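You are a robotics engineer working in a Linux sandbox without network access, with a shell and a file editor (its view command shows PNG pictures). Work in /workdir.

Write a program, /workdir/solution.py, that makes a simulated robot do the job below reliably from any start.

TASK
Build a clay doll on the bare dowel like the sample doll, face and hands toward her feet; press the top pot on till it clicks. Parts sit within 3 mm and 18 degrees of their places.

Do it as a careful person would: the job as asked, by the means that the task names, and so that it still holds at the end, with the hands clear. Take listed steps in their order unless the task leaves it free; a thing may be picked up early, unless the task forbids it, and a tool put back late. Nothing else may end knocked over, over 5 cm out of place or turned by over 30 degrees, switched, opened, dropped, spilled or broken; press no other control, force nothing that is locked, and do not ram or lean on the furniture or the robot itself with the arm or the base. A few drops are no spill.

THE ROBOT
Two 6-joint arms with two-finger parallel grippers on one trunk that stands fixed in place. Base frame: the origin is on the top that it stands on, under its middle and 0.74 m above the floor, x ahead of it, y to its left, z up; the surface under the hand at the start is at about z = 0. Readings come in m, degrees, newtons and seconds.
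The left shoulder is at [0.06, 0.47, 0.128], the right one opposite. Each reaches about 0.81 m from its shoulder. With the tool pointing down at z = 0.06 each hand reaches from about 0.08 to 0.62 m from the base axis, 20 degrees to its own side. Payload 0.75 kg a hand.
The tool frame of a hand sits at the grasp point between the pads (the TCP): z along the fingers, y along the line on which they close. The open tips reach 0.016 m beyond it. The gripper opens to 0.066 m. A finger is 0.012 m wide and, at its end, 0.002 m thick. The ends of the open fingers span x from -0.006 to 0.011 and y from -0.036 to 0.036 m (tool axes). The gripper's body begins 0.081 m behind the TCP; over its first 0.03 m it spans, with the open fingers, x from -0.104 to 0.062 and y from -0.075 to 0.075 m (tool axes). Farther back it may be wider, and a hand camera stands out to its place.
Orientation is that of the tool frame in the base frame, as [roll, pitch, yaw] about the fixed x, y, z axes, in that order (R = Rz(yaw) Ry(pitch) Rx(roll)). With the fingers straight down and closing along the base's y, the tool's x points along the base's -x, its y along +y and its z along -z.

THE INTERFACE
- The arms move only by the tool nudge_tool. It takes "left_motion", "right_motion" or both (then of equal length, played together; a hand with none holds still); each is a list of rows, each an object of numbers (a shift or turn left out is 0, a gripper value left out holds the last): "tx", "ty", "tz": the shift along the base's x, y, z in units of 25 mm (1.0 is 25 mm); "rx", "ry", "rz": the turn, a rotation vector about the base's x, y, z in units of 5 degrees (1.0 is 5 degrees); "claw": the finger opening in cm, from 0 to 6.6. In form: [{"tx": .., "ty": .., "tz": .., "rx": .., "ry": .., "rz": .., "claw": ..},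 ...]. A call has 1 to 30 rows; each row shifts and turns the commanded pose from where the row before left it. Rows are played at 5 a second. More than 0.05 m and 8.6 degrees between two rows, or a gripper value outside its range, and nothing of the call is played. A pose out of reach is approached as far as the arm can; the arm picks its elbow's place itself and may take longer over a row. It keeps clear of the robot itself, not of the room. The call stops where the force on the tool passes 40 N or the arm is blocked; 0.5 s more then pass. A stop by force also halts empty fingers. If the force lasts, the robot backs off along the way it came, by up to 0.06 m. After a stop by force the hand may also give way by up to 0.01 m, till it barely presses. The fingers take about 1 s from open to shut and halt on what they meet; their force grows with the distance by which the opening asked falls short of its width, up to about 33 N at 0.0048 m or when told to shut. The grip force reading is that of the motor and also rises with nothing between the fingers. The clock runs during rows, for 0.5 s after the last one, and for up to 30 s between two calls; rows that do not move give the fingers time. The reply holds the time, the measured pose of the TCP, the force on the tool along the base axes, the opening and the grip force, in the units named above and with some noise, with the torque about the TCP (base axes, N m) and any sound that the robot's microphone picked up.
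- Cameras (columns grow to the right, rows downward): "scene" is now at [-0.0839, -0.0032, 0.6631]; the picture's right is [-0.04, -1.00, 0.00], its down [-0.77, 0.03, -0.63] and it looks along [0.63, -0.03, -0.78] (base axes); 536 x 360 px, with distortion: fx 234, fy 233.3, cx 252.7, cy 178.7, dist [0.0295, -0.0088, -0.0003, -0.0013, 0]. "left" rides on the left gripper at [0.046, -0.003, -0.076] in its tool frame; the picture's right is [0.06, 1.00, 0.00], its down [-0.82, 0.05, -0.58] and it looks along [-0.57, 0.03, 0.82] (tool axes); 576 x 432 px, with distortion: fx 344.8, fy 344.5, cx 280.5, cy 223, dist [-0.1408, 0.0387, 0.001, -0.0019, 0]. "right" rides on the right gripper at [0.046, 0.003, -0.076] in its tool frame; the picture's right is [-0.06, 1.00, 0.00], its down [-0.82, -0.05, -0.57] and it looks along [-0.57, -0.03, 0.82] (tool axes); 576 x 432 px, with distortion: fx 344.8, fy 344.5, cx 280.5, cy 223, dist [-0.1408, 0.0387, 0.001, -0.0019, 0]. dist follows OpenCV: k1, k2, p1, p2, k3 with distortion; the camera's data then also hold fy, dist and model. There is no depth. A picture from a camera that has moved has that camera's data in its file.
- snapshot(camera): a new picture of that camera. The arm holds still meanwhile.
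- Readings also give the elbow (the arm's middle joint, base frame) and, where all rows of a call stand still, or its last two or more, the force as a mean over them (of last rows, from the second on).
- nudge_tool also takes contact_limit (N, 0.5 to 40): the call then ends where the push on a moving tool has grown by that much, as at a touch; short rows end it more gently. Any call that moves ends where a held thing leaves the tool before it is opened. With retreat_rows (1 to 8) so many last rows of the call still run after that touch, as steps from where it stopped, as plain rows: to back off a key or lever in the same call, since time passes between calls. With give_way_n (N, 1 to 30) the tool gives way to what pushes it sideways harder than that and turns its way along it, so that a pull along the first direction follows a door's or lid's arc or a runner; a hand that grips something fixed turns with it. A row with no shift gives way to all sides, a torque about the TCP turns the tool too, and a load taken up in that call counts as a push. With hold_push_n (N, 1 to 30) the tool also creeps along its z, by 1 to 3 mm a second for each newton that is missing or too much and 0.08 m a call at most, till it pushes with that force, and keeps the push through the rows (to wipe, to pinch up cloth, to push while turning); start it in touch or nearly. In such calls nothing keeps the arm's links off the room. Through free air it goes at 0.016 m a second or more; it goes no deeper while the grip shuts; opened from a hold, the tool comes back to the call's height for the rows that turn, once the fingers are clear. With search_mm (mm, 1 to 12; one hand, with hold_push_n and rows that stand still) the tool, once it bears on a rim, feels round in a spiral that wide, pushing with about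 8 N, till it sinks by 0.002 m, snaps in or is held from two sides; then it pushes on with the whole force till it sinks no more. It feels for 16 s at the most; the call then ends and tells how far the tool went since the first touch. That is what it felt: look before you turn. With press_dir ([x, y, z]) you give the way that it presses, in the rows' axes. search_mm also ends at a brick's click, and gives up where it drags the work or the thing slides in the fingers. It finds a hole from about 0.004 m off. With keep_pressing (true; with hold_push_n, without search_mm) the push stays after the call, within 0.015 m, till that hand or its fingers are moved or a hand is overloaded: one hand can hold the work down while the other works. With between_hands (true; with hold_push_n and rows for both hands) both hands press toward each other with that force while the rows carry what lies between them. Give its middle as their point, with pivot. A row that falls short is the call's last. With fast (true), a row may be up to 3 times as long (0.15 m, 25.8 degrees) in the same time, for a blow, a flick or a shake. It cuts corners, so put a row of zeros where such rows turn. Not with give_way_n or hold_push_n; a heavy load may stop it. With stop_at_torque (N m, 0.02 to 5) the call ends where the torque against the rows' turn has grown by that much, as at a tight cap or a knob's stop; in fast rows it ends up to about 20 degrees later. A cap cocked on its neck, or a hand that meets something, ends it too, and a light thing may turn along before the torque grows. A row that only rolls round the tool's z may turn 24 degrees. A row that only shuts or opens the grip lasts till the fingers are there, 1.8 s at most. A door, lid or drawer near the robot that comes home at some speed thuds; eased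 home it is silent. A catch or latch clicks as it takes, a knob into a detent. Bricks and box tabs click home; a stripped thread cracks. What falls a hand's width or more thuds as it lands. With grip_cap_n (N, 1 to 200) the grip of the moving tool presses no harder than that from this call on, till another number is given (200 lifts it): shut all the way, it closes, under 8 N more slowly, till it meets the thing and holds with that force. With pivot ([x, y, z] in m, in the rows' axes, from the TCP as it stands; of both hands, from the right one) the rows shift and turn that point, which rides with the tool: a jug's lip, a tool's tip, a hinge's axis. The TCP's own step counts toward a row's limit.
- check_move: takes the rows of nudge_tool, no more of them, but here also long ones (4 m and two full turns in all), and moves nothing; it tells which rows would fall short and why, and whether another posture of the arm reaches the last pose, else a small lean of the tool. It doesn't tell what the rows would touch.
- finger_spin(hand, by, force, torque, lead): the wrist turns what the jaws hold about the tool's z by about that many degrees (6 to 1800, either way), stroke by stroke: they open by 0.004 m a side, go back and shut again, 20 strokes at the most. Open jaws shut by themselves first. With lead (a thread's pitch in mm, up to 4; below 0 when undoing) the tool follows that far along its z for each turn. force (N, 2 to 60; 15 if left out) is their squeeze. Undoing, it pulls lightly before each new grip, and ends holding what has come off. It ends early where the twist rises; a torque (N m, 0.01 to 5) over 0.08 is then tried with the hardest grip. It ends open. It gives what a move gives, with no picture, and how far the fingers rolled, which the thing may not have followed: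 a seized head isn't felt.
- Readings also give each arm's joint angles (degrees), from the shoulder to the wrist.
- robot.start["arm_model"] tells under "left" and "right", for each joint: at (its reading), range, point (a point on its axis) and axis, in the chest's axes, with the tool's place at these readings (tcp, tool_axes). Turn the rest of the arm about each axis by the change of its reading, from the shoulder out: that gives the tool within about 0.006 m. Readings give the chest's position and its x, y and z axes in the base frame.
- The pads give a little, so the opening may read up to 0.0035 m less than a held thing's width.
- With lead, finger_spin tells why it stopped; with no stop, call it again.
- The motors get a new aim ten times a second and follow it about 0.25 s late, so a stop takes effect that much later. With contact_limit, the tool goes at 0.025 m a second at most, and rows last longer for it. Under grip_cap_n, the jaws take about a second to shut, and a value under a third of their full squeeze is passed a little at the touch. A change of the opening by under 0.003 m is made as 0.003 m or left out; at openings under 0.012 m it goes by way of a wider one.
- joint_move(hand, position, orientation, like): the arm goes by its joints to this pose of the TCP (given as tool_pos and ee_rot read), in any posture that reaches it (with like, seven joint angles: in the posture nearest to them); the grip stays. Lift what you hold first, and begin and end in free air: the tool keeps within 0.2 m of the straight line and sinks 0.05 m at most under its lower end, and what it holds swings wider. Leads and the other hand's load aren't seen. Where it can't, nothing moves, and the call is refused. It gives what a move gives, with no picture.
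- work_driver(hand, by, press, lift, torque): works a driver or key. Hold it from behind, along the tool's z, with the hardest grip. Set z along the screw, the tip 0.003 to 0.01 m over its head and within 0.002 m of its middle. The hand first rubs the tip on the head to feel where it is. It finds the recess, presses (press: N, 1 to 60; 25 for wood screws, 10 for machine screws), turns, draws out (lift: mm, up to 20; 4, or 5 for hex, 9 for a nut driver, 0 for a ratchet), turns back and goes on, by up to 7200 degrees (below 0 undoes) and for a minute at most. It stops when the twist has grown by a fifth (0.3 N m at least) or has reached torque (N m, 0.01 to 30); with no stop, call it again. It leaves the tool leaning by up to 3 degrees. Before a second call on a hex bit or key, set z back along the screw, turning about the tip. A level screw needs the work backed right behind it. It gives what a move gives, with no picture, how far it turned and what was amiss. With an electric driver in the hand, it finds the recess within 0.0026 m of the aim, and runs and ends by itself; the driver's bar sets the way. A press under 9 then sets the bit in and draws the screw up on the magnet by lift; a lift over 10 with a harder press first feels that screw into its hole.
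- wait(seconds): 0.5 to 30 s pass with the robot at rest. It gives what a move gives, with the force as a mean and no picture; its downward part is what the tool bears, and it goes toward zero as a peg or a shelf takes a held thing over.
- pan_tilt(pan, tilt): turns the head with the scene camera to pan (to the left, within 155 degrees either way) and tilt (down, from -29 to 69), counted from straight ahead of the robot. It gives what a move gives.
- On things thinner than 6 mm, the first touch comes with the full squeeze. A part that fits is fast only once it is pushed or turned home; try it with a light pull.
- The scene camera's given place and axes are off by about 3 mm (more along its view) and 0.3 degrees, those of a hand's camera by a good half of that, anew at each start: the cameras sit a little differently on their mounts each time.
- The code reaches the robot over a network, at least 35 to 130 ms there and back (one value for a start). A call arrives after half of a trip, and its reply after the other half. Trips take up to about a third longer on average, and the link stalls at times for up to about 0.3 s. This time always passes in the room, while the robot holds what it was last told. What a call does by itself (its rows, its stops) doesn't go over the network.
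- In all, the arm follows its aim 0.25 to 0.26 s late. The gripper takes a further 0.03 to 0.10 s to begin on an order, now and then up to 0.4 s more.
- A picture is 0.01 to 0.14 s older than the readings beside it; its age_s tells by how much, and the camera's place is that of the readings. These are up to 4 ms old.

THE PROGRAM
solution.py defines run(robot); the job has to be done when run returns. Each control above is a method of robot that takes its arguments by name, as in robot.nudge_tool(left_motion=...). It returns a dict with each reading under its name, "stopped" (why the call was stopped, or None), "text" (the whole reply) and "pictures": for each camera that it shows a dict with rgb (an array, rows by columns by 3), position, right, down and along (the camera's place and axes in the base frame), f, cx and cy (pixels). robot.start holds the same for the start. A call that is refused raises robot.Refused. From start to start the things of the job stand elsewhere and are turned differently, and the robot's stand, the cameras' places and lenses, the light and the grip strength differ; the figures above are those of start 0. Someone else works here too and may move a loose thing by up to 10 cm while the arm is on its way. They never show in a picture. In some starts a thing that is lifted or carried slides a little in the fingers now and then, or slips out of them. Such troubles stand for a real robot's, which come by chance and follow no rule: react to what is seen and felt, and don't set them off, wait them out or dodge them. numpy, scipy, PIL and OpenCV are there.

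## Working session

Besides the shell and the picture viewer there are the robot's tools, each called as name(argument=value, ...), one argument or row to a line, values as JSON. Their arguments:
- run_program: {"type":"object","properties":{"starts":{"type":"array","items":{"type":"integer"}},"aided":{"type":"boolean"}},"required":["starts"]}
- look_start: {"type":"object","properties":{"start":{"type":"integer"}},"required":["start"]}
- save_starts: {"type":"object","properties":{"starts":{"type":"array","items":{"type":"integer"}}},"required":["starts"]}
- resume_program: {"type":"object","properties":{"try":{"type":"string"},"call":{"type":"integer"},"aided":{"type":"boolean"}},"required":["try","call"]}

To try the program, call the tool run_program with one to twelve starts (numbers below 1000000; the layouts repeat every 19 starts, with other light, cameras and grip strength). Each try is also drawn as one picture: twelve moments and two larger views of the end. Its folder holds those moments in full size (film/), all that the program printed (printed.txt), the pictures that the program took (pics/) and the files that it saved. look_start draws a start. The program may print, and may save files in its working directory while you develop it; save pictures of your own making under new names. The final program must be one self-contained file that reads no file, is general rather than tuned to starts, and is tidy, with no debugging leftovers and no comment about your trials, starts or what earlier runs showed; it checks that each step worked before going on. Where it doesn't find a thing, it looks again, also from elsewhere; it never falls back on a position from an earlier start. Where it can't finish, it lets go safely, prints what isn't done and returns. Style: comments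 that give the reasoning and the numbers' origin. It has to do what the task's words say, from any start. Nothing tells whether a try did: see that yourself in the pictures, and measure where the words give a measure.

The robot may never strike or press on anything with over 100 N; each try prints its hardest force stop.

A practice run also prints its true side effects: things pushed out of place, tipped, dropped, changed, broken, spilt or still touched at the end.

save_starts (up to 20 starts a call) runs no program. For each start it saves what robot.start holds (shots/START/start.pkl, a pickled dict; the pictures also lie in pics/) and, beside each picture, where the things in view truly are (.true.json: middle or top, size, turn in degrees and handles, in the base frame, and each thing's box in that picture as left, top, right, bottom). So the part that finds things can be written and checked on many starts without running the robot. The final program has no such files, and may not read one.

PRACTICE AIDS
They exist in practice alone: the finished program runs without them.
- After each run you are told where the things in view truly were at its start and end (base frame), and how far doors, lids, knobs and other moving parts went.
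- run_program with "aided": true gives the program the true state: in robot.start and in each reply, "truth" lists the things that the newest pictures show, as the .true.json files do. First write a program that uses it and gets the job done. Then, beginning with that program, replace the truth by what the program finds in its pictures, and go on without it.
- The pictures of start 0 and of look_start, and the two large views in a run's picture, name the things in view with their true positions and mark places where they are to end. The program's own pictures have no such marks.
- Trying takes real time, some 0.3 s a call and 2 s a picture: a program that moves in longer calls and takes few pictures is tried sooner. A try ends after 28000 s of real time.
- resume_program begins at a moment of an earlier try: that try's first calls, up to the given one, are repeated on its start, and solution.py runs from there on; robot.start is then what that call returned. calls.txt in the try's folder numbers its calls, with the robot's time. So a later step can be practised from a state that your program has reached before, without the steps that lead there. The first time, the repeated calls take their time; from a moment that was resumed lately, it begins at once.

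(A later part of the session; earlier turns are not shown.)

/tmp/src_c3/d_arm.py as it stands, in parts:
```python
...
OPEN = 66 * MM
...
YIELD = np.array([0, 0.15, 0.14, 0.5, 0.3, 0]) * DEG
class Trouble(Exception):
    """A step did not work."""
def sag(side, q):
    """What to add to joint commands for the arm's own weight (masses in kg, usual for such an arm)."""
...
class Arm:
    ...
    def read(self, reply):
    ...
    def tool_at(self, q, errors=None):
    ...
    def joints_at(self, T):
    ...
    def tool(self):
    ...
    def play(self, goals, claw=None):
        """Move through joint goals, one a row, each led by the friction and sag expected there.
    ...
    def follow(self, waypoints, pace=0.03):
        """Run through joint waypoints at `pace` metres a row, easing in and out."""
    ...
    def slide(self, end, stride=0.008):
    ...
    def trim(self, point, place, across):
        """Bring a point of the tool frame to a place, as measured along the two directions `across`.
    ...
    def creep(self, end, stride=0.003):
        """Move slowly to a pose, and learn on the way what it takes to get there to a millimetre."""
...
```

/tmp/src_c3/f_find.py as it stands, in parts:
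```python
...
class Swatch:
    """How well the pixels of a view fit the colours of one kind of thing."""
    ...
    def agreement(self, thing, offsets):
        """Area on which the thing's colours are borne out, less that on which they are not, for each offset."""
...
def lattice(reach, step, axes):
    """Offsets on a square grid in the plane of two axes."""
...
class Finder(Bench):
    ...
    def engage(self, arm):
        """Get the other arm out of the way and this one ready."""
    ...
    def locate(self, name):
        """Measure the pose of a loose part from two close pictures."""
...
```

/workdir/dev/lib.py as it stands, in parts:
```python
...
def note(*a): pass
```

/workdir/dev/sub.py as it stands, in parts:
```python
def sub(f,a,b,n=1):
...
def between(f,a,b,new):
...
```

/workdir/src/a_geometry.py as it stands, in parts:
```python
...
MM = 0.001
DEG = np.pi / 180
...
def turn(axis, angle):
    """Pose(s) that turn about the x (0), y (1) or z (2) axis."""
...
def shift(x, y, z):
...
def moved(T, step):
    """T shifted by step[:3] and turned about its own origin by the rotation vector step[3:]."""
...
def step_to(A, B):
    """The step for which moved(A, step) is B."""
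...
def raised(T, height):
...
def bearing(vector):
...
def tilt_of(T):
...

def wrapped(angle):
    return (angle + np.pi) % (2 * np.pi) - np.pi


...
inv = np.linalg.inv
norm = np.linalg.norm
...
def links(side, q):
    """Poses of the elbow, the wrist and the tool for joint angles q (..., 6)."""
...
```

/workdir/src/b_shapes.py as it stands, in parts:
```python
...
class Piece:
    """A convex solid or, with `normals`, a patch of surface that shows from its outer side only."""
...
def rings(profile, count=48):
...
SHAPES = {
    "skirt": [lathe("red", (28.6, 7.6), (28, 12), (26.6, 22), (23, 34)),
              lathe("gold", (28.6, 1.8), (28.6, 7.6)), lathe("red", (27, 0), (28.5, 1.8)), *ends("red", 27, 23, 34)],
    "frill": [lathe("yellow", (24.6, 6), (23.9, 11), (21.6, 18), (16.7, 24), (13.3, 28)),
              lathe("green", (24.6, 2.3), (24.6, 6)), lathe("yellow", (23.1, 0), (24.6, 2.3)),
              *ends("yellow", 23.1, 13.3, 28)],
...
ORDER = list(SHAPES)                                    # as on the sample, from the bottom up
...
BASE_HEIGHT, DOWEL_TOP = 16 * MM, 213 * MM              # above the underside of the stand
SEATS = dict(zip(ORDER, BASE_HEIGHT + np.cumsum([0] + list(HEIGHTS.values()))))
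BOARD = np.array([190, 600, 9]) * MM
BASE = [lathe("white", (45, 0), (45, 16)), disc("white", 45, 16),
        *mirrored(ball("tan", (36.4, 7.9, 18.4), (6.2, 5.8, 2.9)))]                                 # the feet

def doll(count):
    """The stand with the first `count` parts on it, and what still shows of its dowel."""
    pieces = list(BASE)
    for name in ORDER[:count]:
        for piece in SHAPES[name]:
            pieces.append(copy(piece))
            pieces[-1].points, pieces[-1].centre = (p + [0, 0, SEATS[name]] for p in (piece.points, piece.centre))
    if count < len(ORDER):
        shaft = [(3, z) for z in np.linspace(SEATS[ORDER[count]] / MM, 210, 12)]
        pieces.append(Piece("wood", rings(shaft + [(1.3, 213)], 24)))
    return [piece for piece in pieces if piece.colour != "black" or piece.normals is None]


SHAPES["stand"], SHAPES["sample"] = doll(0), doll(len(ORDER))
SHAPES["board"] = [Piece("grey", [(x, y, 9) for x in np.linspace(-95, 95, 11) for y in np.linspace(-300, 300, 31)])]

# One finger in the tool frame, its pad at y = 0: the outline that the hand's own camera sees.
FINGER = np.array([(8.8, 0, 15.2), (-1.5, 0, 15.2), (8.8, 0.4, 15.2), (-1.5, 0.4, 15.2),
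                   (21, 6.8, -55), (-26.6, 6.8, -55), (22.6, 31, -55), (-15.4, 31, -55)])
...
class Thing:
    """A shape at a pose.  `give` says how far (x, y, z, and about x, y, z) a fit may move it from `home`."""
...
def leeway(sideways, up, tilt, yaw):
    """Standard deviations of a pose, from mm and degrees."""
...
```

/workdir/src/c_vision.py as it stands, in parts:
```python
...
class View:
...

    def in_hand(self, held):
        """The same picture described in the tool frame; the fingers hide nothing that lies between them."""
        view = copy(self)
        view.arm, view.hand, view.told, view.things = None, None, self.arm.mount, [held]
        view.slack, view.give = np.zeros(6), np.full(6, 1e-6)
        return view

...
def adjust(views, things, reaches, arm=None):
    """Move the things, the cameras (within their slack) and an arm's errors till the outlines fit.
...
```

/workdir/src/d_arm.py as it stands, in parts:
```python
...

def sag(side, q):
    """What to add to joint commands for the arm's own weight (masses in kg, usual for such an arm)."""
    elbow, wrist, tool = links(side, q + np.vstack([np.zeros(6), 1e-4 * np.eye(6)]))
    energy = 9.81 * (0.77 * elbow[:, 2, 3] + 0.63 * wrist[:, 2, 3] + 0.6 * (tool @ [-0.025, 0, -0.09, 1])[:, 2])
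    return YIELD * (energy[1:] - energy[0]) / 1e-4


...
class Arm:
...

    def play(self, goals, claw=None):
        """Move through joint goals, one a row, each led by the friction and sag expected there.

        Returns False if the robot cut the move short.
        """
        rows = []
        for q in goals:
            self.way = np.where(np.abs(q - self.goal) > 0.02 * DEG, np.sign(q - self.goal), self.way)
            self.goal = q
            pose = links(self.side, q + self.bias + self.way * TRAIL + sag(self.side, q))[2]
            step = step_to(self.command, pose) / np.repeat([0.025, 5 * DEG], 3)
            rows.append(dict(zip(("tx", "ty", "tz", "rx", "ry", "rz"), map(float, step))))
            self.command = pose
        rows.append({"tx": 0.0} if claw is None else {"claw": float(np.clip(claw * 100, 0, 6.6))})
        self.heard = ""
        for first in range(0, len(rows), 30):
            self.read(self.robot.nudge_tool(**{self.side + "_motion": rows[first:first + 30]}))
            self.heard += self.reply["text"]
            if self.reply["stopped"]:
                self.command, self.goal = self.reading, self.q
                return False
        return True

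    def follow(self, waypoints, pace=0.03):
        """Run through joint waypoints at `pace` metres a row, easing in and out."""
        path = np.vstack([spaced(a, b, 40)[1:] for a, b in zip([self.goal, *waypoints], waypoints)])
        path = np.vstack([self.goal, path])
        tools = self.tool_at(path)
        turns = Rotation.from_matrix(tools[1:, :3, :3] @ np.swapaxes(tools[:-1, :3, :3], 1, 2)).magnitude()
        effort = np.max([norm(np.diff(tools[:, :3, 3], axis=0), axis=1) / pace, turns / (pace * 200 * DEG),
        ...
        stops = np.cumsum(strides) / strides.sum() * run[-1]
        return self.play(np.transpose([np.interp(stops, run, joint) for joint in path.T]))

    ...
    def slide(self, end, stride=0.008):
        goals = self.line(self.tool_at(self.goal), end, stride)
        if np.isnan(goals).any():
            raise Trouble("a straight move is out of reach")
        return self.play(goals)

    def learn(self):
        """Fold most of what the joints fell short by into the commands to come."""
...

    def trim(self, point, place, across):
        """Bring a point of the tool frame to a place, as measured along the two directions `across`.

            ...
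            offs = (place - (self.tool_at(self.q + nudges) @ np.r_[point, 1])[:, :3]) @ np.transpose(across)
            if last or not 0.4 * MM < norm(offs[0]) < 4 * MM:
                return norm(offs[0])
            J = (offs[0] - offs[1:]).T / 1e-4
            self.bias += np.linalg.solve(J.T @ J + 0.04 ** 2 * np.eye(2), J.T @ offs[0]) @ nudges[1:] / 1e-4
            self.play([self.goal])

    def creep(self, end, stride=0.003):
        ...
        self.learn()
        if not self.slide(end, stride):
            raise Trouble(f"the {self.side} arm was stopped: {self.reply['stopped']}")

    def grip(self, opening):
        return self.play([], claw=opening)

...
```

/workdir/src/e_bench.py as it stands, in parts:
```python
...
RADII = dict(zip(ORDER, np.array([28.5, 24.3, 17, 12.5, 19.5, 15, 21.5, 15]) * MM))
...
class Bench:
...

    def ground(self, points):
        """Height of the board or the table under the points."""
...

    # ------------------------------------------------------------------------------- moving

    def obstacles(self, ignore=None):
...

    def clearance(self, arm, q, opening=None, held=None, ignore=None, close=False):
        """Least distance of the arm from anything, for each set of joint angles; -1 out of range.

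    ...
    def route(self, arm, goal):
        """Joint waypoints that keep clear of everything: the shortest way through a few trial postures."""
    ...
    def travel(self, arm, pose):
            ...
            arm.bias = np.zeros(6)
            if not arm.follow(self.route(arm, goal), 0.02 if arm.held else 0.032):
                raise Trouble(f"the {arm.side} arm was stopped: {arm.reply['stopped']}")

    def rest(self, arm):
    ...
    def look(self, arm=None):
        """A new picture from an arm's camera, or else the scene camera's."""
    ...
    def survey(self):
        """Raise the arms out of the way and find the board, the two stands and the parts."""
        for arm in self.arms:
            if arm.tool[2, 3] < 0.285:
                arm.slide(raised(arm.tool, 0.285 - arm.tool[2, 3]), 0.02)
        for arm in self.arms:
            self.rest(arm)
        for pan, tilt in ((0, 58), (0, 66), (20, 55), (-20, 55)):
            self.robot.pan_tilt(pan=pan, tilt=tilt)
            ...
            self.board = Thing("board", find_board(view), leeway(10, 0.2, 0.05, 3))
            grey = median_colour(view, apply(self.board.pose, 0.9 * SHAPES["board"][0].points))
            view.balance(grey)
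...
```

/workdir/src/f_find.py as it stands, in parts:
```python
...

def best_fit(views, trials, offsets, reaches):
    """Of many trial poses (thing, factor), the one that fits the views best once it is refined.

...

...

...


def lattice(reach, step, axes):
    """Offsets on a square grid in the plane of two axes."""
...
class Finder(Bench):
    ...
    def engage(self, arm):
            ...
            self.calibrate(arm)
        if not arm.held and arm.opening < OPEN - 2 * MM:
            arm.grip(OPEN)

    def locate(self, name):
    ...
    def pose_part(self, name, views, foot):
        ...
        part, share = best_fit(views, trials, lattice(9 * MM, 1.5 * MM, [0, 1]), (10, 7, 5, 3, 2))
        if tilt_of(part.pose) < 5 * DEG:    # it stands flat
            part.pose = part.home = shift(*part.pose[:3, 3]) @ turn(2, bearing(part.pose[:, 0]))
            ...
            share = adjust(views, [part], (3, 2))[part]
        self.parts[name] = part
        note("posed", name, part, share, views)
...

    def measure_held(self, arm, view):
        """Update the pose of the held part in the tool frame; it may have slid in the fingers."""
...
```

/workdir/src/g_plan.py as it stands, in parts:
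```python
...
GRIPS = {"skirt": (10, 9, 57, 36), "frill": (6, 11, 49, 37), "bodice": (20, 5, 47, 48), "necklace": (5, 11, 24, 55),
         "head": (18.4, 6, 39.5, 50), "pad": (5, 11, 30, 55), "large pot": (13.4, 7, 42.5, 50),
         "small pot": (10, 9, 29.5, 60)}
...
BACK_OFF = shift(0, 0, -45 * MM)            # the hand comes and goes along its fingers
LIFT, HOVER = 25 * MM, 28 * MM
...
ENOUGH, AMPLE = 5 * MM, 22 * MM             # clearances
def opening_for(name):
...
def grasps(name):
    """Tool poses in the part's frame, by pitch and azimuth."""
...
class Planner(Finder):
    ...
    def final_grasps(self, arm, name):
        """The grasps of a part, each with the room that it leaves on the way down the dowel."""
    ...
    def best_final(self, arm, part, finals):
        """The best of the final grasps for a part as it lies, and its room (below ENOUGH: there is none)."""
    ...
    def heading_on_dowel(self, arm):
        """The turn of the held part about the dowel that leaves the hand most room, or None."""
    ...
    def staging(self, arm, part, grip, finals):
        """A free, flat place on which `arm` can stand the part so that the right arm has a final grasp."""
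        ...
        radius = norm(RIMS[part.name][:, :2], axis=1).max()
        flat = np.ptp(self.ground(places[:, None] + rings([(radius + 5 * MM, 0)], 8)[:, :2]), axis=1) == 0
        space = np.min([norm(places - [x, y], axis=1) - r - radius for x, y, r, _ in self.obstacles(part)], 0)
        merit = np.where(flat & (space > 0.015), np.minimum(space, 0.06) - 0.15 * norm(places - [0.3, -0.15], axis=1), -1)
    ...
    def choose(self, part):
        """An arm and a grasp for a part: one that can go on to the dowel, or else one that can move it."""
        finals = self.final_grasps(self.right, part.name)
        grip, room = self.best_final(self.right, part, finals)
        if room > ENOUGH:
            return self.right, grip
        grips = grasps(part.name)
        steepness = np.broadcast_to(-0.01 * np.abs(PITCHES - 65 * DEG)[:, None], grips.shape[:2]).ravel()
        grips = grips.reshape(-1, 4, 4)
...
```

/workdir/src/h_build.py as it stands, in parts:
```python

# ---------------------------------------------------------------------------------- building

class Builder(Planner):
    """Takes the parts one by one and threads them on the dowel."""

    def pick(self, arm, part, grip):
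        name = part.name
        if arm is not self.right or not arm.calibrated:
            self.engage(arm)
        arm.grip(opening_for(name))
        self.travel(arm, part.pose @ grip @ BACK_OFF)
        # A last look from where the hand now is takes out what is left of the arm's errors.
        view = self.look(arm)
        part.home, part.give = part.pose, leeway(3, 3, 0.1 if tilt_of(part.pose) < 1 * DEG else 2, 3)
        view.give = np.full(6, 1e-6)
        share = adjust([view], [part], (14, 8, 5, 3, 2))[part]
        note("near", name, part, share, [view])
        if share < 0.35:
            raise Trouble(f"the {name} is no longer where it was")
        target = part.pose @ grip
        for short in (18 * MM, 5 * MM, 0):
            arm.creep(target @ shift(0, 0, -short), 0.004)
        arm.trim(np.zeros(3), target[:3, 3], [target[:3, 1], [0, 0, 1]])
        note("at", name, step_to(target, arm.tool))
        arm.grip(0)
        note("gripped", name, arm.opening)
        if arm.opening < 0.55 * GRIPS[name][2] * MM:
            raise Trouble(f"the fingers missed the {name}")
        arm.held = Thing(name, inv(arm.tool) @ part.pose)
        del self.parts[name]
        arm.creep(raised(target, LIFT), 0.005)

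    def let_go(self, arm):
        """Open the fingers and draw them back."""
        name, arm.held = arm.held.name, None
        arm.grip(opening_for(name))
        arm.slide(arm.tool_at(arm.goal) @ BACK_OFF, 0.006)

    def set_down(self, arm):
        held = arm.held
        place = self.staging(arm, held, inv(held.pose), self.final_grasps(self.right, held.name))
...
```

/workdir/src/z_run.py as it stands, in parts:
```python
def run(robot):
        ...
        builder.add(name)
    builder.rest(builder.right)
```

```bash
cd /workdir && python3 - <<'E'
exec(open('dev/sub.py').read())
between('b_shapes.py','def doll(count):','SHAPES["board"]','''def doll(count):
    """The stand with the first `count` parts on it."""
    pieces = list(BASE)
    for name in ORDER[:count]:
        for piece in SHAPES[name]:
            pieces.append(copy(piece))
            pieces[-1].points, pieces[-1].centre = (p + [0, 0, SEATS[name]] for p in (piece.points, piece.centre))
    return [piece for piece in pieces if piece.colour != "black" or piece.normals is None]


def dowel(count):
    """What shows of the dowel above the first `count` parts."""
    return [Piece("wood", rings([(3, z) for z in np.linspace(SEATS[name] / MM, 210, 12)] + [(1.3, 213)], 24))
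            for name in ORDER[count:count + 1]]


SHAPES["stand"], SHAPES["sample"] = doll(0) + dowel(0), doll(len(ORDER))
''')
sub('a_geometry.py','''def wrapped(angle):''','''def upright(T, height):
    """T stood up straight at the given height."""
    return shift(*T[:2, 3], height) @ turn(2, bearing(T[:, 0]))


def wrapped(angle):''')
# arm
sub('d_arm.py','''def sag(side, q):
    """What to add to joint commands for the arm's own weight (masses in kg, usual for such an arm)."""''','''def sag(side, q, push=0):
    """What to add to joint commands for the arm's weight (masses usual for such an arm) and a push down."""''')
sub('d_arm.py','''[:, 2])
    return YIELD''','''[:, 2])
    energy -= push * tool[:, 2, 3]
    return YIELD''')
sub('d_arm.py','def play(self, goals, claw=None):','def play(self, goals, claw=None, pushes=None):')
sub('d_arm.py','for q in goals:\n            self.way','for q, push in zip(goals, np.zeros(len(goals)) if pushes is None else pushes):\n            self.way')
sub('d_arm.py','+ sag(self.side, q))[2]\n            step','+ sag(self.side, q, push))[2]\n            step')
sub('d_arm.py','''                self.command, self.goal = self.reading, self.q
''','''                self.command, self.goal = links(self.side, self.q + sag(self.side, self.q))[2], self.q
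''')
sub('d_arm.py','''            if last or not 0.4 * MM < norm(offs[0]) < 4 * MM:
                return norm(offs[0])
            J = (offs[0] - offs[1:]).T / 1e-4
            self.bias += np.linalg.solve(J.T @ J + 0.04 ** 2 * np.eye(2), J.T @ offs[0]) @ nudges[1:] / 1e-4
''','''            if last or norm(offs[0]) < within:
                return norm(offs[0])
            J, off = (offs[0] - offs[1:]).T / 1e-4, offs[0] * min(0.8, 2.5 * MM / norm(offs[0]))
            self.bias += np.linalg.solve(J.T @ J + 0.04 ** 2 * np.eye(2), J.T @ off) @ nudges[1:] / 1e-4
''')
sub('d_arm.py','def trim(self, point, place, across):','def trim(self, point, place, across, within=0.6 * MM):')
sub('d_arm.py','''        if np.isnan(goals).any():
            raise Trouble("a straight move is out of reach")
        return self.play(goals)
''','''        if np.isnan(goals).any():
            raise Trouble("a straight move is out of reach")
        self.play(goals)
''')
sub('d_arm.py','''        if not self.slide(end, stride):
            raise Trouble(f"the {self.side} arm was stopped: {self.reply['stopped']}")
''','''        self.slide(end, stride)
''')
sub('d_arm.py','''                return False
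        return True
''','''                raise Trouble(f"the {self.side} arm was stopped: {self.reply['stopped']}")
''')
sub('d_arm.py','''each led by the friction and sag expected there.

        Returns False if the robot cut the move short.
        """''','''each led by the friction and sag expected there."""''')
sub('d_arm.py','        return self.play(np.transpose(','        self.play(np.transpose(')
sub('d_arm.py','        return self.play([], claw=opening)','        self.play([], claw=opening)')
sub('e_bench.py','''            if not arm.follow(self.route(arm, goal), 0.02 if arm.held else 0.032):
                raise Trouble(f"the {arm.side} arm was stopped: {arm.reply['stopped']}")
''','''            arm.follow(self.route(arm, goal), 0.02 if arm.held else 0.032)
            arm.take_stock()
''')
sub('d_arm.py','''    def learn(self):''','''    def take_stock(self):
        """In free air, a shortfall beyond what friction explains shows that the robot's aim is not ours.

        That is so after a move that the robot cut short.
        """
        off = step_to(links(self.side, self.goal)[2], self.reading)
        note("stock", "", off / np.repeat([MM, DEG], 3))
        if norm(off[:3]) > 8 * MM or norm(off[3:]) > 2 * DEG:
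            self.command = moved(self.command, off)
            self.play([self.goal] * 2)

    def learn(self):''')
sub('e_bench.py','''    # ------------------------------------------------------------------------------- moving
''','''    def level(self, places, radius):
        """Whether there is no edge of the board within `radius` of the places."""
        return np.ptp(self.ground(places[..., None, :2] + rings([(radius, 0)], 12)[:, :2]), axis=-1) == 0

    # ------------------------------------------------------------------------------- moving
''')
sub('g_plan.py','''        flat = np.ptp(self.ground(places[:, None] + rings([(radius + 5 * MM, 0)], 8)[:, :2]), axis=1) == 0
''','''        flat = self.level(places, radius + 5 * MM)
''')
between('f_find.py','''        if tilt_of(part.pose) < 5 * DEG:''','''        self.parts[name] = part''','''        if tilt_of(part.pose) < 30 * DEG:   # it stands flat, unless it plainly leans on the board's edge
            level = self.level(part.centre, RADII[name] + 4 * MM)
            height = self.ground(part.centre) if level else BOARD[2] * (part.pose[2, 3] > BOARD[2] / 2)
            flat = Thing(name, upright(part.pose, height), leeway(5, 0.5, 0.05, 10))
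            flat_share = refit(views, flat, (7, 5, 3, 2))
            if level or flat_share > share - 0.06 or tilt_of(part.pose) < 3 * DEG:
                part, share = flat, flat_share
''')
between('f_find.py','def best_fit(','def lattice','''def refit(views, thing, reaches):
    """Put a thing in the views in place of its namesake and fit it; returns the share of its outline found."""
    for view in views:
        view.things = [t for t in view.things if t.name != thing.name] + [thing]
        view.slack = np.zeros(6)
    return adjust(views, [thing], reaches)[thing]


def best_fit(views, trials, offsets, reaches):
    """Of many trial poses (thing, factor), the one that fits the views best once it is refined.

    Returns it with the share of its outline that was found.
    """
    swatches = [Swatch(view, trials[0][0]) for view in views]
    merits = []
    for thing, factor in trials:
        scores = sum(swatch.agreement(thing, offsets) for swatch in swatches)
        thing.pose = thing.home = shift(*offsets[scores.argmax()]) @ thing.pose
        merits.append(scores.max() * factor)
    results = {}
    for k in np.argsort(merits)[::-1][:5]:
        thing, factor = trials[k]
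        share = refit(views, thing, reaches)
        results[thing] = sum(swatch.agreement(thing, np.zeros((1, 3)))[0] for swatch in swatches) * factor * (1 + share)
    best = max(results, key=results.get)
    return best, refit(views, best, reaches[-3:]) if results[best] > 0 else 0


''')
between('f_find.py','    def measure_held(',None,'''    def fit_stand(self, views, reaches, others=()):
        """Fit the stand's place; its feet are out of sight from close by, so its turn is kept."""
        self.stand.home = upright(self.stand.pose, self.ground(self.stand.centre))
        self.stand.give = leeway(3, 1, 0.05, 0.01)
        return adjust(views, [self.stand, *others], reaches)

    def find_on_dowel(self, arm, name):
        """The part, if it is on the dowel above the finished ones, else None."""
        seat = raised(self.stand.pose, SEATS[name])
        view = self.look(arm)
        self.stand.pieces = doll(self.stacked) + dowel(self.stacked + 1)
        part = Thing(name, seat, leeway(3, 4, 0.5, 20))
        view.things = view.things + [part]
        shares = self.fit_stand([view], (14, 8, 5, 3, 2), [part])
        self.stand.pieces = doll(self.stacked) + dowel(self.stacked)
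        note("placed", name, part, shares[part], [view])
        note("rel", name, step_to(raised(self.stand.pose, SEATS[name]), part.pose) / np.repeat([MM, DEG], 3), shares[self.stand])
        return part if shares[part] > 0.35 else None

    def measure_held(self, arm, view, sure_of_pitch=True):
        """Update the pose of the held part in the tool frame; returns by how much its mouth has moved.

        A turn about the line of the pads hardly shows in the outline, and the part's pose on the
        bench tells it better.  So it is changed only where the picture plainly asks for that.
        """
        held, close = arm.held, view.in_hand()
        reaches = 16, 10, 6, 4, 2, 2
        steady, loose = (Thing(held.name, held.pose, np.array([3 * MM, 1 * MM, 3 * MM, 4 * DEG, pitch, 4 * DEG]))
                         for pitch in (0.1 * DEG, 8 * DEG))
        steady_share, share = refit([close], steady, reaches), refit([close], loose, reaches)
        if share < 0.5:
            about = shift(*(held.pose[:3, 3] + held.pose[:3, 2] * GRIPS[held.name][0] * MM))
            trials = [(Thing(held.name, about @ turn(1, angle) @ inv(about) @ held.pose, loose.give), 1)
                      for angle in np.arange(-40, 41, 8) * DEG]
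            share, loose = max((share, loose), best_fit([close], trials, lattice(12 * MM, 1.5 * MM, [0, 2]), reaches)[::-1],
                               key=lambda pair: pair[0])
        change = step_to(steady.pose, loose.pose)
        note("fits", held.name, steady_share, share, change / np.repeat([MM, DEG], 3))
        slid = norm(change[:3]) > 3 * MM or abs(change[4]) > 5 * DEG
        if sure_of_pitch and not (slid and share > steady_share + 0.03):
            share, loose = steady_share, steady
        held.home, held.pose = held.pose, loose.pose
        note("held", held.name, held, share, [close], arm)
        if share < 0.3:
            raise Trouble(f"the {held.name} is not in the hand as it should be")
        return norm(step_to(held.home, held.pose)[:3])
''')
sub('c_vision.py','def in_hand(self, held):','def in_hand(self):')
sub('c_vision.py','self.arm.mount, [held]','self.arm.mount, []')
between('g_plan.py','''        finals = self.final_grasps(self.right, part.name)
        grip, room''','''        grips = grasps(part.name)
        steepness''','''        for arm in self.arms:
            grip, room = self.best_final(arm, part, self.final_grasps(arm, part.name))
            if room > ENOUGH:
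                return arm, grip
        finals = self.final_grasps(self.right, part.name)
''')
open('src/h_build.py','w').write('''

# ---------------------------------------------------------------------------------- building
# Where to try the bore's mouth after a miss, in mm along and across the hand's heading.  The dowel's
# cone guides it in from 2.5 mm off, and the camera is least sure of the distance.
RETRIES = [(0, 0), (2.5, 0), (-2.5, 0), (0, 2.5), (0, -2.5), (4.5, 0), (-4.5, 0)]
ENGAGED = 5 * MM                            # the cone is 3 mm long


class Builder(Planner):
    """Takes the parts one by one and threads them on the dowel."""

    def mouth(self, arm):
        """Where the lower end of the held part's bore is, from the foot of the stand."""
        return (arm.tool @ arm.held.pose - self.stand.pose)[:3, 3]

    def pick(self, arm, part, grip):
        name, flat = part.name, tilt_of(part.pose) < 1 * DEG
        self.engage(arm)
        arm.grip(opening_for(name))
        self.travel(arm, part.pose @ grip @ BACK_OFF)
        # A last look from where the hand now is takes out what is left of the arm's errors.
        view = self.look(arm)
        part.home, part.give = part.pose, leeway(2, 0.7, 0.05, 3) if flat else leeway(2, 2, 2, 3)
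        view.give = np.full(6, 1e-6)
        share = refit([view], part, (14, 8, 5, 3, 2))
        note("near", name, part, share, [view])
        if share < 0.35:
            raise Trouble(f"the {name} is no longer where it was")
        target = part.pose @ grip
        for short in (18 * MM, 5 * MM, 0):
            arm.creep(target @ shift(0, 0, -short), 0.004)
        arm.trim(np.zeros(3), target[:3, 3], [target[:3, 1], [0, 0, 1]])
        note("at", name, step_to(target, arm.tool))
        arm.grip(0)
        note("gripped", name, arm.opening)
        if arm.opening < 0.55 * GRIPS[name][2] * MM:
            raise Trouble(f"the fingers missed the {name}")
        arm.held = Thing(name, inv(arm.tool) @ part.pose)
        arm.held.pose[1, 3] = inv(grip)[1, 3]           # the fingers have centred it
        self.parts.pop(name, None)
        arm.creep(raised(target, LIFT), 0.005)
        self.measure_held(arm, self.look(arm), flat)

    def let_go(self, arm):
        """Open the fingers and draw them back."""
        name, arm.held = arm.held.name, None
        arm.grip(opening_for(name))
        arm.slide(arm.tool_at(arm.goal) @ BACK_OFF, 0.006)

    def set_down(self, arm):
        held = arm.held
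        place = self.staging(arm, held, inv(held.pose), self.final_grasps(self.right, held.name))
        if place is None:
            raise Trouble(f"no place to put the {held.name} down")
        self.travel(arm, raised(place, LIFT) @ inv(held.pose))
        self.measure_held(arm, self.look(arm))
        for height in (10 * MM, 3 * MM, -1.5 * MM):
            arm.creep(raised(place, height) @ inv(held.pose))
        self.parts[held.name] = Thing(held.name, place)
        self.let_go(arm)

    def sight_dowel(self, arm, views):
        """Add a picture to `views`, and measure in them both the held part and the dowel."""
        view = self.look(arm)
        if self.measure_held(arm, view) > 4 * MM:
            raise Trouble(f"the {arm.held.name} has slid in the fingers")
        view.things = view.things + [Thing(arm.held.name, view.pose @ inv(arm.mount) @ arm.held.pose)]
        view.give = leeway(0.1, 0.1, 0.03, 0.03)
        views.append(view)
        share = self.fit_stand(views, (30, 15, 8, 4, 2, 2) if len(views) == 1 else (8, 5, 3, 2))[self.stand]
        note("dowel", "stand", self.stand, share, [view])
        if share < 0.4:
            raise Trouble("the dowel is not where it was")

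    def over_dowel(self, arm, yaw, height):
        """The tool's pose with the held part on the dowel's axis."""
        return raised(self.stand.pose, height) @ turn(2, yaw) @ inv(arm.held.pose)

    def enter(self, arm, yaw):
        """Bring the held part's bore over the tip of the dowel."""
        name, views = arm.held.name, []
        self.travel(arm, self.over_dowel(arm, yaw, DOWEL_TOP + HOVER))
        self.sight_dowel(arm, views)
        # The thin dowel shows its distance only when it is seen from both sides.
        for aside in (-25 * MM, 25 * MM):
            pose = self.over_dowel(arm, yaw, DOWEL_TOP + 20 * MM) @ shift(0, aside, 0)
            if self.clearance(arm, arm.joints_at(pose[None]))[0] > 2 * ENOUGH:
                arm.creep(pose, 0.008)
                self.sight_dowel(arm, views)
        for along, across in RETRIES:
            for above in (18 * MM, 12 * MM):
                arm.creep(self.over_dowel(arm, yaw, DOWEL_TOP + above), 0.006)
            self.sight_dowel(arm, views)
            line = self.over_dowel(arm, yaw, DOWEL_TOP)
            offset = turn(2, bearing(line[:, 1])) @ [across * MM, -along * MM, 0, 0]
            line, place = shift(*offset[:3]) @ line, self.stand.pose[:3, 3] + offset[:3]
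            for above, within in ((10 * MM, 0.5 * MM), (4 * MM, 0.8 * MM)):
                arm.slide(raised(line, above), 0.002)
                off = arm.trim(arm.held.pose[:3, 3], place, np.eye(3)[:2], within)
                note("centred", name, off, self.mouth(arm)[2] - DOWEL_TOP, tilt_of(arm.tool @ arm.held.pose) / DEG)
            # The arm trails by 3 mm, and the rest of this stroke presses with 4 N at most.
            arm.slide(raised(arm.tool_at(arm.goal), DOWEL_TOP - self.mouth(arm)[2] - 12 * MM), 0.0015)
            self.measure_held(arm, self.look(arm))
            note("entered", name, self.mouth(arm) - [0, 0, DOWEL_TOP], np.array([along, across]) * MM)
            if self.mouth(arm)[2] < DOWEL_TOP - ENGAGED:
                return
            arm.slide(raised(arm.tool_at(arm.goal), 22 * MM), 0.004)
        raise Trouble(f"the {name} missed the dowel")

    def lower(self, arm, yaw):
        """Guide the held part down the dowel, correcting the hand's path every 3 cm."""
        name, start = arm.held.name, self.mouth(arm)[2]
        stops = np.linspace(start, SEATS[name] + 5 * MM, int((start - SEATS[name]) / 0.03) + 2)[1:]
        for stop in [*stops[stops < start], SEATS[name] - 1 * MM]:
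            arm.creep(self.over_dowel(arm, yaw, stop), 0.004)
            note("down", name, stop, self.mouth(arm) - [0, 0, stop], tilt_of(arm.tool @ arm.held.pose) / DEG)
            if self.mouth(arm)[2] > stop + 9 * MM:
                raise Trouble(f"the {name} is stuck on the dowel")

    def press(self, arm):
        for push in np.arange(5, 46, 5):
            arm.play([arm.goal] * 3, pushes=push - np.array([3, 1.5, 0]))
            note("press", str(push), self.mouth(arm) / MM, arm.reply[arm.side + "_contact_force"], [l for l in arm.heard.splitlines() if "_" not in l and "chest" not in l].__repr__())
            self.measure_held(arm, self.look(arm))
            if "click" in arm.heard:
                break
        arm.play([arm.goal] * 6, pushes=np.linspace(push, 0, 6))

    def add(self, name):
        for _ in range(4):
            part = self.locate(name)
            arm, grip = self.choose(part)
            note("chose", name, arm.side, np.arcsin(-grip[2, 2]) / DEG, bearing((part.pose @ grip)[:, 2]) / DEG)
            self.pick(arm, part, grip)
            yaw = self.heading_on_dowel(arm)
            if yaw is not None:
                note("heading", name, bearing((self.stand.pose @ turn(2, yaw) @ inv(arm.held.pose))[:, 2]) / DEG)
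                self.enter(arm, yaw)
                self.lower(arm, yaw)
                if name == ORDER[-1]:
                    self.press(arm)
                self.let_go(arm)
                self.find_on_dowel(arm, name)
                self.stacked += 1
                self.stand.pieces = doll(self.stacked) + dowel(self.stacked)
                return
            self.set_down(arm)
''')
sub('f_find.py','''        if not arm.held and arm.opening < OPEN - 2 * MM:
            arm.grip(OPEN)
''','')
sub('f_find.py','''        self.engage(arm)
        poses, q = self.lookouts''','''        self.engage(arm)
        if arm.opening < OPEN - 2 * MM:     # the fingers hide least when they are wide open
            arm.grip(OPEN)
        poses, q = self.lookouts''')
E
sed -i 's/    builder.rest(builder.right)/    for arm in builder.arms:\n        builder.rest(arm)/' src/z_run.py; dev/build.sh
```

```text
built
```

run_program(
  starts=[15,3,16,9],
  aided=true,
)

```text
start 15: the program ran to its end; ended at 451 s after 275 calls; force stops 0; side effects: doll pad is still touched; picture: runs/017_start15/film.png
truly, at the start (base frame, m): doll skirt middle [0.256, -0.163, 0.026], turned 72.0 degrees; doll frill middle [0.168, -0.03, 0.014], turned 171.0 degrees; doll bodice middle [0.345, -0.187, 0.027], turned -69.0 degrees; doll necklace middle [0.377, -0.032, 0.014], turned 78.0 degrees; doll head middle [0.463, 0.101, 0.018], turned -48.0 degrees; pot pad middle [0.454, -0.125, 0.005], turned 111.0 degrees; large water pot middle [0.28, -0.07, 0.025], turned 90.0 degrees; small water pot middle [0.483, 0.006, 0.013], turned 97.0 degrees; sample doll middle [0.288, 0.265, 0.122], turned 90.0 degrees; doll stand middle [0.285, 0.03, 0.115], turned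 90.0 degrees; narrow project board middle [0.325, 0.03, 0.005], turned 90.0 degrees
truly, at the end (base frame, m): doll skirt middle [0.288, 0.03, 0.042], turned 90.0 degrees; doll frill middle [0.288, 0.031, 0.073], turned 155.0 degrees; doll bodice middle [0.294, 0.031, 0.105], turned 91.0 degrees; doll necklace middle [0.288, 0.03, 0.128], turned 56.0 degrees; doll head middle [0.281, 0.031, 0.15], turned 91.0 degrees; pot pad middle [0.286, 0.027, 0.24], turned -179.0 degrees; large water pot middle [0.261, -0.14, 0.025], turned 92.0 degrees; small water pot middle [0.483, 0.006, 0.013], turned 97.0 degrees; doll stand middle [0.287, 0.031, 0.115], turned 90.0 degrees; narrow project board middle [0.325, 0.03, 0.005], turned 90.0 degrees; sample doll middle [0.288, 0.265, 0.122], turned 90.0 degrees
Traceback (most recent call last):
  File "solution.py", line 1567, in run
    try: _run(r)
         ~~~~^^^
  File "solution.py", line 1513, in run
    builder.add(name)
    ~~~~~~~~~~~^^^^^^
  File "solution.py", line 1496, in add
    self.enter(arm, yaw)
    ~~~~~~~~~~^^^^^^^^^^
  File "solution.py", line 1451, in enter
    self.sight_dowel(arm, views)
    ~~~~~~~~~~~~~~~~^^^^^^^^^^^^
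  File "solution.py", line 1424, in sight_dowel
    raise Trouble(f"the {arm.held.name} has slid in the fingers")
<run_path>.Trouble: the pad has slid in the fingers

calls 276 cpu 25

start 3: the program ran to its end; ended at 592 s after 401 calls; force stops 0; side effects: doll pot is still touched; picture: runs/017_start3/film.png
truly, at the start (base frame, m): doll skirt middle [0.106, -0.061, 0.017], turned -78.0 degrees; doll frill middle [0.279, -0.139, 0.023], turned 156.0 degrees; doll bodice middle [0.077, -0.165, 0.018], turned -180.0 degrees; doll necklace middle [0.348, -0.011, 0.014], turned 148.0 degrees; doll head middle [0.263, -0.218, 0.027], turned -47.0 degrees; pot pad middle [0.14, -0.188, 0.005], turned 126.0 degrees; large water pot middle [0.355, -0.126, 0.025], turned 159.0 degrees; small water pot middle [0.415, -0.282, 0.013], turned -70.0 degrees; sample doll middle [0.238, 0.215, 0.122], turned 90.0 degrees; doll stand middle [0.235, -0.02, 0.115], turned 90.0 degrees; narrow project board middle [0.275, -0.02, 0.005], turned 90.0 degrees
truly, at the end (base frame, m): doll skirt middle [0.235, -0.016, 0.042], turned 178.0 degrees; doll frill middle [0.235, -0.015, 0.073], turned -81.0 degrees; doll bodice middle [0.241, -0.015, 0.105], turned 95.0 degrees; doll head middle [0.229, -0.014, 0.15], turned 81.0 degrees; pot pad middle [0.235, -0.016, 0.172], turned -142.0 degrees; large water pot middle [0.239, -0.017, 0.254], turned -144.0 degrees; small water pot middle [0.415, -0.282, 0.013], turned -70.0 degrees; doll stand middle [0.235, -0.016, 0.115], turned 91.0 degrees; narrow project board middle [0.275, -0.02, 0.005], turned 90.0 degrees; sample doll middle [0.238, 0.215, 0.122], turned 90.0 degrees
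Traceback (most recent call last):
  File "solution.py", line 1567, in run
    try: _run(r)
         ~~~~^^^
  File "solution.py", line 1513, in run
    builder.add(name)
    ~~~~~~~~~~~^^^^^^
  File "solution.py", line 1496, in add
    self.enter(arm, yaw)
    ~~~~~~~~~~^^^^^^^^^^
  File "solution.py", line 1466, in enter
    raise Trouble(f"the {name} missed the dowel")
<run_path>.Trouble: the large pot missed the dowel

calls 402 cpu 25

start 16: the program ran to its end; ended at 483 s after 297 calls; force stops 0; side effects: doll pot is still touched; picture: runs/017_start16/film.png
truly, at the start (base frame, m): doll skirt middle [0.18, -0.15, 0.026], turned 90.0 degrees; doll frill middle [0.326, -0.085, 0.022], turned -158.0 degrees; doll bodice middle [0.365, -0.289, 0.018], turned -59.0 degrees; doll necklace middle [0.305, 0.062, 0.014], turned 78.0 degrees; doll head middle [0.143, 0.136, 0.027], turned 14.0 degrees; pot pad middle [0.066, -0.228, 0.005], turned -164.0 degrees; large water pot middle [0.18, -0.07, 0.025], turned 90.0 degrees; small water pot middle [0.379, -0.188, 0.013], turned -22.0 degrees; doll stand middle [0.185, 0.03, 0.115], turned 90.0 degrees; narrow project board middle [0.225, 0.03, 0.005], turned 90.0 degrees; sample doll middle [0.187, 0.265, 0.122], turned 90.0 degrees
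truly, at the end (base frame, m): doll skirt middle [0.186, 0.035, 0.042], turned -121.0 degrees; doll frill middle [0.186, 0.034, 0.073], turned -45.0 degrees; doll bodice middle [0.192, 0.034, 0.105], turned 93.0 degrees; doll necklace middle [0.186, 0.033, 0.127], turned 58.0 degrees; doll head middle [0.179, 0.033, 0.15], turned 92.0 degrees; pot pad middle [0.185, 0.034, 0.172], turned 87.0 degrees; large water pot middle [0.193, 0.038, 0.263], turned 2.0 degrees; small water pot middle [0.379, -0.188, 0.013], turned -22.0 degrees; doll stand middle [0.186, 0.034, 0.115], turned 90.0 degrees; narrow project board middle [0.225, 0.03, 0.005], turned 90.0 degrees; sample doll middle [0.188, 0.265, 0.122], turned 90.0 degrees
Traceback (most recent call last):
  File "solution.py", line 1567, in run
    try: _run(r)
         ~~~~^^^
  File "solution.py", line 1513, in run
    builder.add(name)
    ~~~~~~~~~~~^^^^^^
  File "solution.py", line 1496, in add
    self.enter(arm, yaw)
    ~~~~~~~~~~^^^^^^^^^^
  File "solution.py", line 1441, in enter
    self.sight_dowel(arm, views)
    ~~~~~~~~~~~~~~~~^^^^^^^^^^^^
  File "solution.py", line 1424, in sight_dowel
    raise Trouble(f"the {arm.held.name} has slid in the fingers")
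<run_path>.Trouble: the large pot has slid in the fingers

calls 298 cpu 26

start 9: the program ran to its end; ended at 567 s after 383 calls; force stops 0; side effects: doll pot is still touched; picture: runs/017_start9/film.png
truly, at the start (base frame, m): doll skirt middle [0.117, -0.076, 0.017], turned 73.0 degrees; doll frill middle [0.432, -0.132, 0.02], turned -171.0 degrees; doll bodice middle [0.196, -0.017, 0.018], turned 91.0 degrees; doll necklace middle [0.366, -0.079, 0.014], turned 37.0 degrees; doll head middle [0.463, 0.15, 0.018], turned 43.0 degrees; pot pad middle [0.455, 0.033, 0.005], turned 21.0 degrees; large water pot middle [0.28, -0.07, 0.025], turned 90.0 degrees; small water pot middle [0.414, -0.213, 0.022], turned 92.0 degrees; sample doll middle [0.288, 0.265, 0.122], turned 90.0 degrees; doll stand middle [0.285, 0.03, 0.115], turned 90.0 degrees; narrow project board middle [0.325, 0.03, 0.005], turned 90.0 degrees
truly, at the end (base frame, m): doll skirt middle [0.288, 0.032, 0.042], turned 61.0 degrees; doll frill middle [0.287, 0.032, 0.073], turned -132.0 degrees; doll bodice middle [0.293, 0.032, 0.105], turned 90.0 degrees; doll necklace middle [0.287, 0.032, 0.127], turned 19.0 degrees; doll head middle [0.28, 0.033, 0.15], turned 83.0 degrees; pot pad middle [0.288, 0.032, 0.172], turned 58.0 degrees; large water pot middle [0.281, 0.029, 0.248], turned 12.0 degrees; small water pot middle [0.414, -0.213, 0.022], turned 92.0 degrees; doll stand middle [0.287, 0.032, 0.115], turned 90.0 degrees; narrow project board middle [0.325, 0.03, 0.005], turned 90.0 degrees; sample doll middle [0.288, 0.265, 0.122], turned 90.0 degrees
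Traceback (most recent call last):
  File "solution.py", line 1567, in run
    try: _run(r)
         ~~~~^^^
  File "solution.py", line 1513, in run
    builder.add(name)
    ~~~~~~~~~~~^^^^^^
  File "solution.py", line 1496, in add
    self.enter(arm, yaw)
    ~~~~~~~~~~^^^^^^^^^^
  File "solution.py", line 1466, in enter
    raise Trouble(f"the {name} missed the dowel")
<run_path>.Trouble: the large pot missed the dowel

calls 384 cpu 29
```

```bash
cd /workdir && for s in 15 3 16 9; do echo == $s; grep -E "entered|rel " runs/017_start$s/notes.txt | cut -c1-110; done; echo; grep -E "pad" runs/017_start15/notes.txt | cut -c1-170; echo;  grep -E "large pot" runs/017_start9/notes.txt | grep -v fits| head -14 | cut -c1-170; grep -E "large pot" runs/017_start16/notes.txt | cut -c1-170
```

```text
== 15
53 entered skirt [-0.5 0.1 -12.4] [0.0 0.0]
64 rel skirt [-0.0 -0.9 1.0 -0.3 0.3 3.4] 0.68
97 entered frill [-0.5 0.1 -10.2] [0.0 0.0]
107 rel frill [-0.7 -0.6 1.3 -0.1 0.1 0.1] 0.73
137 entered bodice [-0.5 -0.4 -10.3] [0.0 0.0]
146 rel bodice [0.1 0.1 -0.3 -0.3 0.0 0.3] 0.83
172 entered necklace [-0.0 -0.4 -10.4] [0.0 0.0]
179 rel necklace [-0.7 -1.3 1.1 -0.1 0.2 -20.1] 0.81
230 entered head [0.3 0.5 -11.5] [0.0 0.0]
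237 rel head [-0.2 -0.1 -0.5 0.0 0.0 -0.9] 0.78
271 entered pad [-0.2 -0.1 -2.5] [0.0 0.0]
== 3
55 entered skirt [0.3 1.6 -8.8] [0.0 0.0]
66 rel skirt [0.4 -0.6 1.0 -0.3 0.2 -2.1] 0.57
97 entered frill [0.6 -0.1 -9.4] [0.0 0.0]
107 rel frill [0.0 0.8 0.8 -0.0 0.1 -4.1] 0.72
140 entered bodice [-0.2 -0.3 -9.8] [0.0 0.0]
149 rel bodice [0.4 -0.7 -0.1 -0.3 -0.2 0.4] 0.89
179 entered necklace [0.4 3.7 -0.9] [0.0 0.0]
190 entered necklace [1.7 5.4 0.0] [2.5 0.0]
201 entered necklace [0.2 -2.3 -10.9] [-2.5 0.0]
208 rel necklace [-0.0 0.1 0.1 -0.2 0.0 -7.3] 0.64
239 entered head [-0.4 0.4 -12.3] [0.0 0.0]
246 rel head [2.0 -1.8 1.2 -0.6 -0.4 -2.7] 0.71
282 entered pad [-0.3 -0.7 -7.7] [0.0 0.0]
288 rel pad [0.5 0.6 -0.3 -0.5 0.1 10.8] 0.64
323 entered large pot [0.7 2.5 -2.7] [0.0 0.0]
335 entered large pot [1.6 5.4 -2.5] [2.5 0.0]
349 entered large pot [-0.7 -0.4 -4.6] [-2.5 0.0]
363 entered large pot [-3.5 2.3 -3.2] [0.0 2.5]
375 entered large pot [3.4 2.3 -0.3] [0.0 -2.5]
389 entered large pot [1.0 3.1 -1.7] [4.5 0.0]
400 entered large pot [-0.2 -3.4 -2.1] [-4.5 0.0]
== 16
50 entered skirt [-0.2 0.1 -9.6] [0.0 0.0]
61 rel skirt [0.4 0.3 0.5 -0.3 -0.4 1.3] 0.74
95 entered frill [-0.0 0.5 -9.4] [0.0 0.0]
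105 rel frill [-0.3 -0.4 1.0 -0.1 0.0 1.6] 0.84
139 entered bodice [-0.3 -0.0 -9.2] [0.0 0.0]
148 rel bodice [0.3 -0.5 -0.4 -0.3 -0.1 0.5] 0.81
178 entered necklace [0.3 -0.5 -11.2] [0.0 0.0]
185 rel necklace [-0.3 -1.9 1.5 -0.2 0.0 17.9] 0.84
235 entered head [-0.7 1.0 -12.2] [0.0 0.0]
242 rel head [-1.0 0.1 1.7 0.0 -0.0 0.3] 0.75
275 entered pad [-1.1 1.4 -5.5] [0.0 0.0]
281 rel pad [-0.3 -0.0 0.7 -0.2 0.3 -35.6] 0.77
== 9
51 entered skirt [-0.8 -0.8 -8.0] [0.0 0.0]
62 rel skirt [1.5 0.5 0.6 -0.2 0.4 -2.3] 0.40
96 entered frill [0.1 0.4 -6.4] [0.0 0.0]
106 rel frill [0.3 -0.1 -0.7 -0.1 0.2 -2.7] 0.72
140 entered bodice [0.6 0.3 -10.5] [0.0 0.0]
149 rel bodice [0.3 0.1 0.4 -0.2 0.0 0.3] 0.77
181 entered necklace [-0.8 -0.1 -12.1] [0.0 0.0]
188 rel necklace [-0.3 -1.4 1.5 -0.2 -0.1 7.3] 0.66
236 entered head [-1.0 0.3 -9.7] [0.0 0.0]
243 rel head [-0.3 0.6 0.3 0.2 0.4 -7.8] 0.71
273 entered pad [-0.2 0.6 -8.9] [0.0 0.0]
279 rel pad [0.3 0.4 -0.6 -0.2 0.3 -8.5] 0.74
315 entered large pot [0.8 0.8 -4.4] [0.0 0.0]
324 entered large pot [2.3 2.9 -1.7] [2.5 0.0]
336 entered large pot [0.3 -1.8 -4.9] [-2.5 0.0]
344 entered large pot [-2.4 3.1 -0.9] [0.0 2.5]
355 entered large pot [2.6 -0.7 -4.2] [0.0 -2.5]
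369 entered large pot [2.0 6.4 -2.1] [4.5 0.0]
382 entered large pot [-2.3 -3.1 -3.5] [-4.5 0.0]

242 posed pad 0.63 [447.8 -123.8 -0.2] tilt 0.0 yaw 12 moved [-0.1 -0.1 -0.2 -0.0 -0.0 13.1] TRUE [454.0 -125.0 5.0] tilt 0 yaw 21
242 chose pad right 55.00 -8.18
245 near pad 0.62 [447.8 -123.9 -0.2] tilt 0.0 yaw 12 moved [-0.0 -0.1 -0.0 -0.0 -0.0 0.1] TRUE [454.0 -125.0 5.0] tilt 0 yaw 21
250 at pad [-0.1 -0.1 -0.0 0.3 0.1 -0.4]
251 gripped pad 28.50
253 fits pad 0.50 0.52 [-1.5 -0.1 3.2 0.7 -2.2 -0.6]
253 held pad 0.50 [447.7 -126.8 18.0] tilt 1.1 yaw 11 moved [-1.9 -0.2 1.9 0.6 0.0 0.6] TRUE [452.0 -127.0 23.0] tilt 1 yaw 21
253 heading pad 61.25
255 fits pad 0.53 0.55 [1.0 -0.0 -2.1 0.0 1.9 -0.1]
255 held pad 0.53 [282.9 33.1 247.9] tilt 0.5 yaw 80 moved [-0.2 0.0 0.6 0.5 0.0 0.3] TRUE [286.0 29.0 253.0] tilt 0 yaw 90
257 fits pad 0.52 0.58 [1.0 0.2 -2.0 0.6 1.8 0.7]
257 held pad 0.52 [302.8 20.3 242.1] tilt 0.3 yaw 80 moved [-0.1 -0.1 0.1 -0.1 0.0 0.1] TRUE [306.0 16.0 248.0] tilt 0 yaw 91
259 fits pad 0.52 0.52 [0.9 0.2 -1.9 0.6 1.9 0.9]
259 held pad 0.52 [261.3 44.1 246.9] tilt 0.7 yaw 81 moved [0.0 0.0 -0.1 -0.0 0.0 -0.1] TRUE [265.0 39.0 252.0] tilt 1 yaw 91
262 fits pad 0.47 0.52 [1.1 0.2 -2.3 0.1 2.3 0.9]
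262 held pad 0.47 [282.4 31.7 234.1] tilt 0.5 yaw 80 moved [0.0 0.0 -0.1 0.2 0.0 0.0] TRUE [286.0 27.0 240.0] tilt 0 yaw 91
266 centred pad 1.56 8.49 0.51
269 centred pad 0.23 2.64 0.24
271 fits pad 0.50 0.55 [1.1 0.1 -2.2 -1.0 2.4 -0.3]
271 held pad 0.50 [282.3 32.0 220.5] tilt 0.9 yaw 81 moved [-0.0 0.1 0.0 0.4 0.0 0.1] TRUE [286.0 28.0 226.0] tilt 1 yaw 91
271 entered pad [-0.2 -0.1 -2.5] [0.0 0.0]
275 fits pad 0.52 0.56 [1.7 0.2 -3.7 -0.4 2.7 -0.3]
275 held pad 0.56 [280.5 28.0 236.8] tilt 3.1 yaw 81 moved [1.7 0.1 -3.7 -0.6 2.7 0.1] TRUE [286.0 27.0 240.0] tilt 1 yaw 91

288 posed large pot 0.84 [350.7 -13.0 8.8] tilt 0.0 yaw 7 moved [-0.8 -0.3 -0.2 -0.0 -0.0 -6.3] TRUE [351.0 -12.0 25.0] tilt 0 yaw -5
288 chose large pot right 50.00 137.37
291 near large pot 0.72 [350.2 -13.5 9.3] tilt 0.0 yaw 7 moved [-0.5 -0.5 0.5 -0.0 -0.0 -0.2] TRUE [351.0 -12.0 25.0] tilt 0 yaw -5
294 at large pot [0.3 -0.7 -0.3 -0.1 -0.1 0.0]
295 gripped large pot 41.10
297 held large pot 0.64 [352.7 -14.9 34.0] tilt 4.0 yaw 7 moved [0.6 0.1 -3.2 0.5 -4.5 0.4] TRUE [351.0 -11.0 47.0] tilt 1 yaw -5
297 heading large pot 62.11
300 held large pot 0.64 [286.8 26.9 245.6] tilt 8.5 yaw -68 moved [1.3 -0.7 1.5 1.2 7.7 -1.4] TRUE [288.0 32.0 262.0] tilt 5 yaw -82
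302 held large pot 0.65 [306.5 17.7 242.4] tilt 0.7 yaw -69 moved [-0.0 0.2 0.2 -0.2 0.0 0.6] TRUE [308.0 20.0 259.0] tilt 3 yaw -82
304 held large pot 0.65 [265.5 41.6 244.5] tilt 0.3 yaw -67 moved [-0.0 -0.1 -0.0 -0.9 0.0 -1.3] TRUE [266.0 44.0 261.0] tilt 4 yaw -82
307 held large pot 0.66 [286.8 29.4 234.2] tilt 0.3 yaw -68 moved [0.1 -0.0 -0.1 -0.5 0.0 -0.9] TRUE [288.0 32.0 250.0] tilt 3 yaw -84
311 centred large pot 0.81 8.89 0.15
313 centred large pot 0.64 4.02 0.22
315 held large pot 0.65 [286.8 30.5 218.4] tilt 0.8 yaw -70 moved [-0.1 0.1 -0.3 0.4 0.0 0.8] TRUE [288.0 33.0 235.0] tilt 3 yaw -85
286 posed large pot 0.80 [179.5 -74.4 9.0] tilt 0.0 yaw -12 moved [-0.2 -0.2 0.0 0.0 -0.0 1.9] TRUE [180.0 -70.0 25.0] tilt 0 yaw 0
286 chose large pot right 50.00 168.03
289 near large pot 0.82 [179.7 -74.5 9.8] tilt 0.0 yaw -12 moved [0.1 -0.1 0.8 -0.0 -0.0 -0.1] TRUE [180.0 -70.0 25.0] tilt 0 yaw 0
292 at large pot [0.3 0.3 -0.2 0.2 0.3 0.1]
293 gripped large pot 40.90
295 fits large pot 0.82 0.84 [-0.0 0.1 0.1 0.5 0.5 0.7]
295 held large pot 0.82 [180.0 -74.9 32.4] tilt 0.6 yaw -11 moved [0.7 0.2 -1.6 -0.2 0.0 -0.4] TRUE [179.0 -69.0 47.0] tilt 1 yaw 0
295 heading large pot 80.34
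297 fits large pot 0.48 0.53 [4.6 -0.6 -3.0 4.1 20.1 2.3]
297 held large pot 0.53 [189.7 27.1 246.4] tilt 20.0 yaw -100 moved [4.5 0.5 -2.5 -1.7 19.9 3.3] TRUE [193.0 38.0 263.0] tilt 5 yaw -88
```

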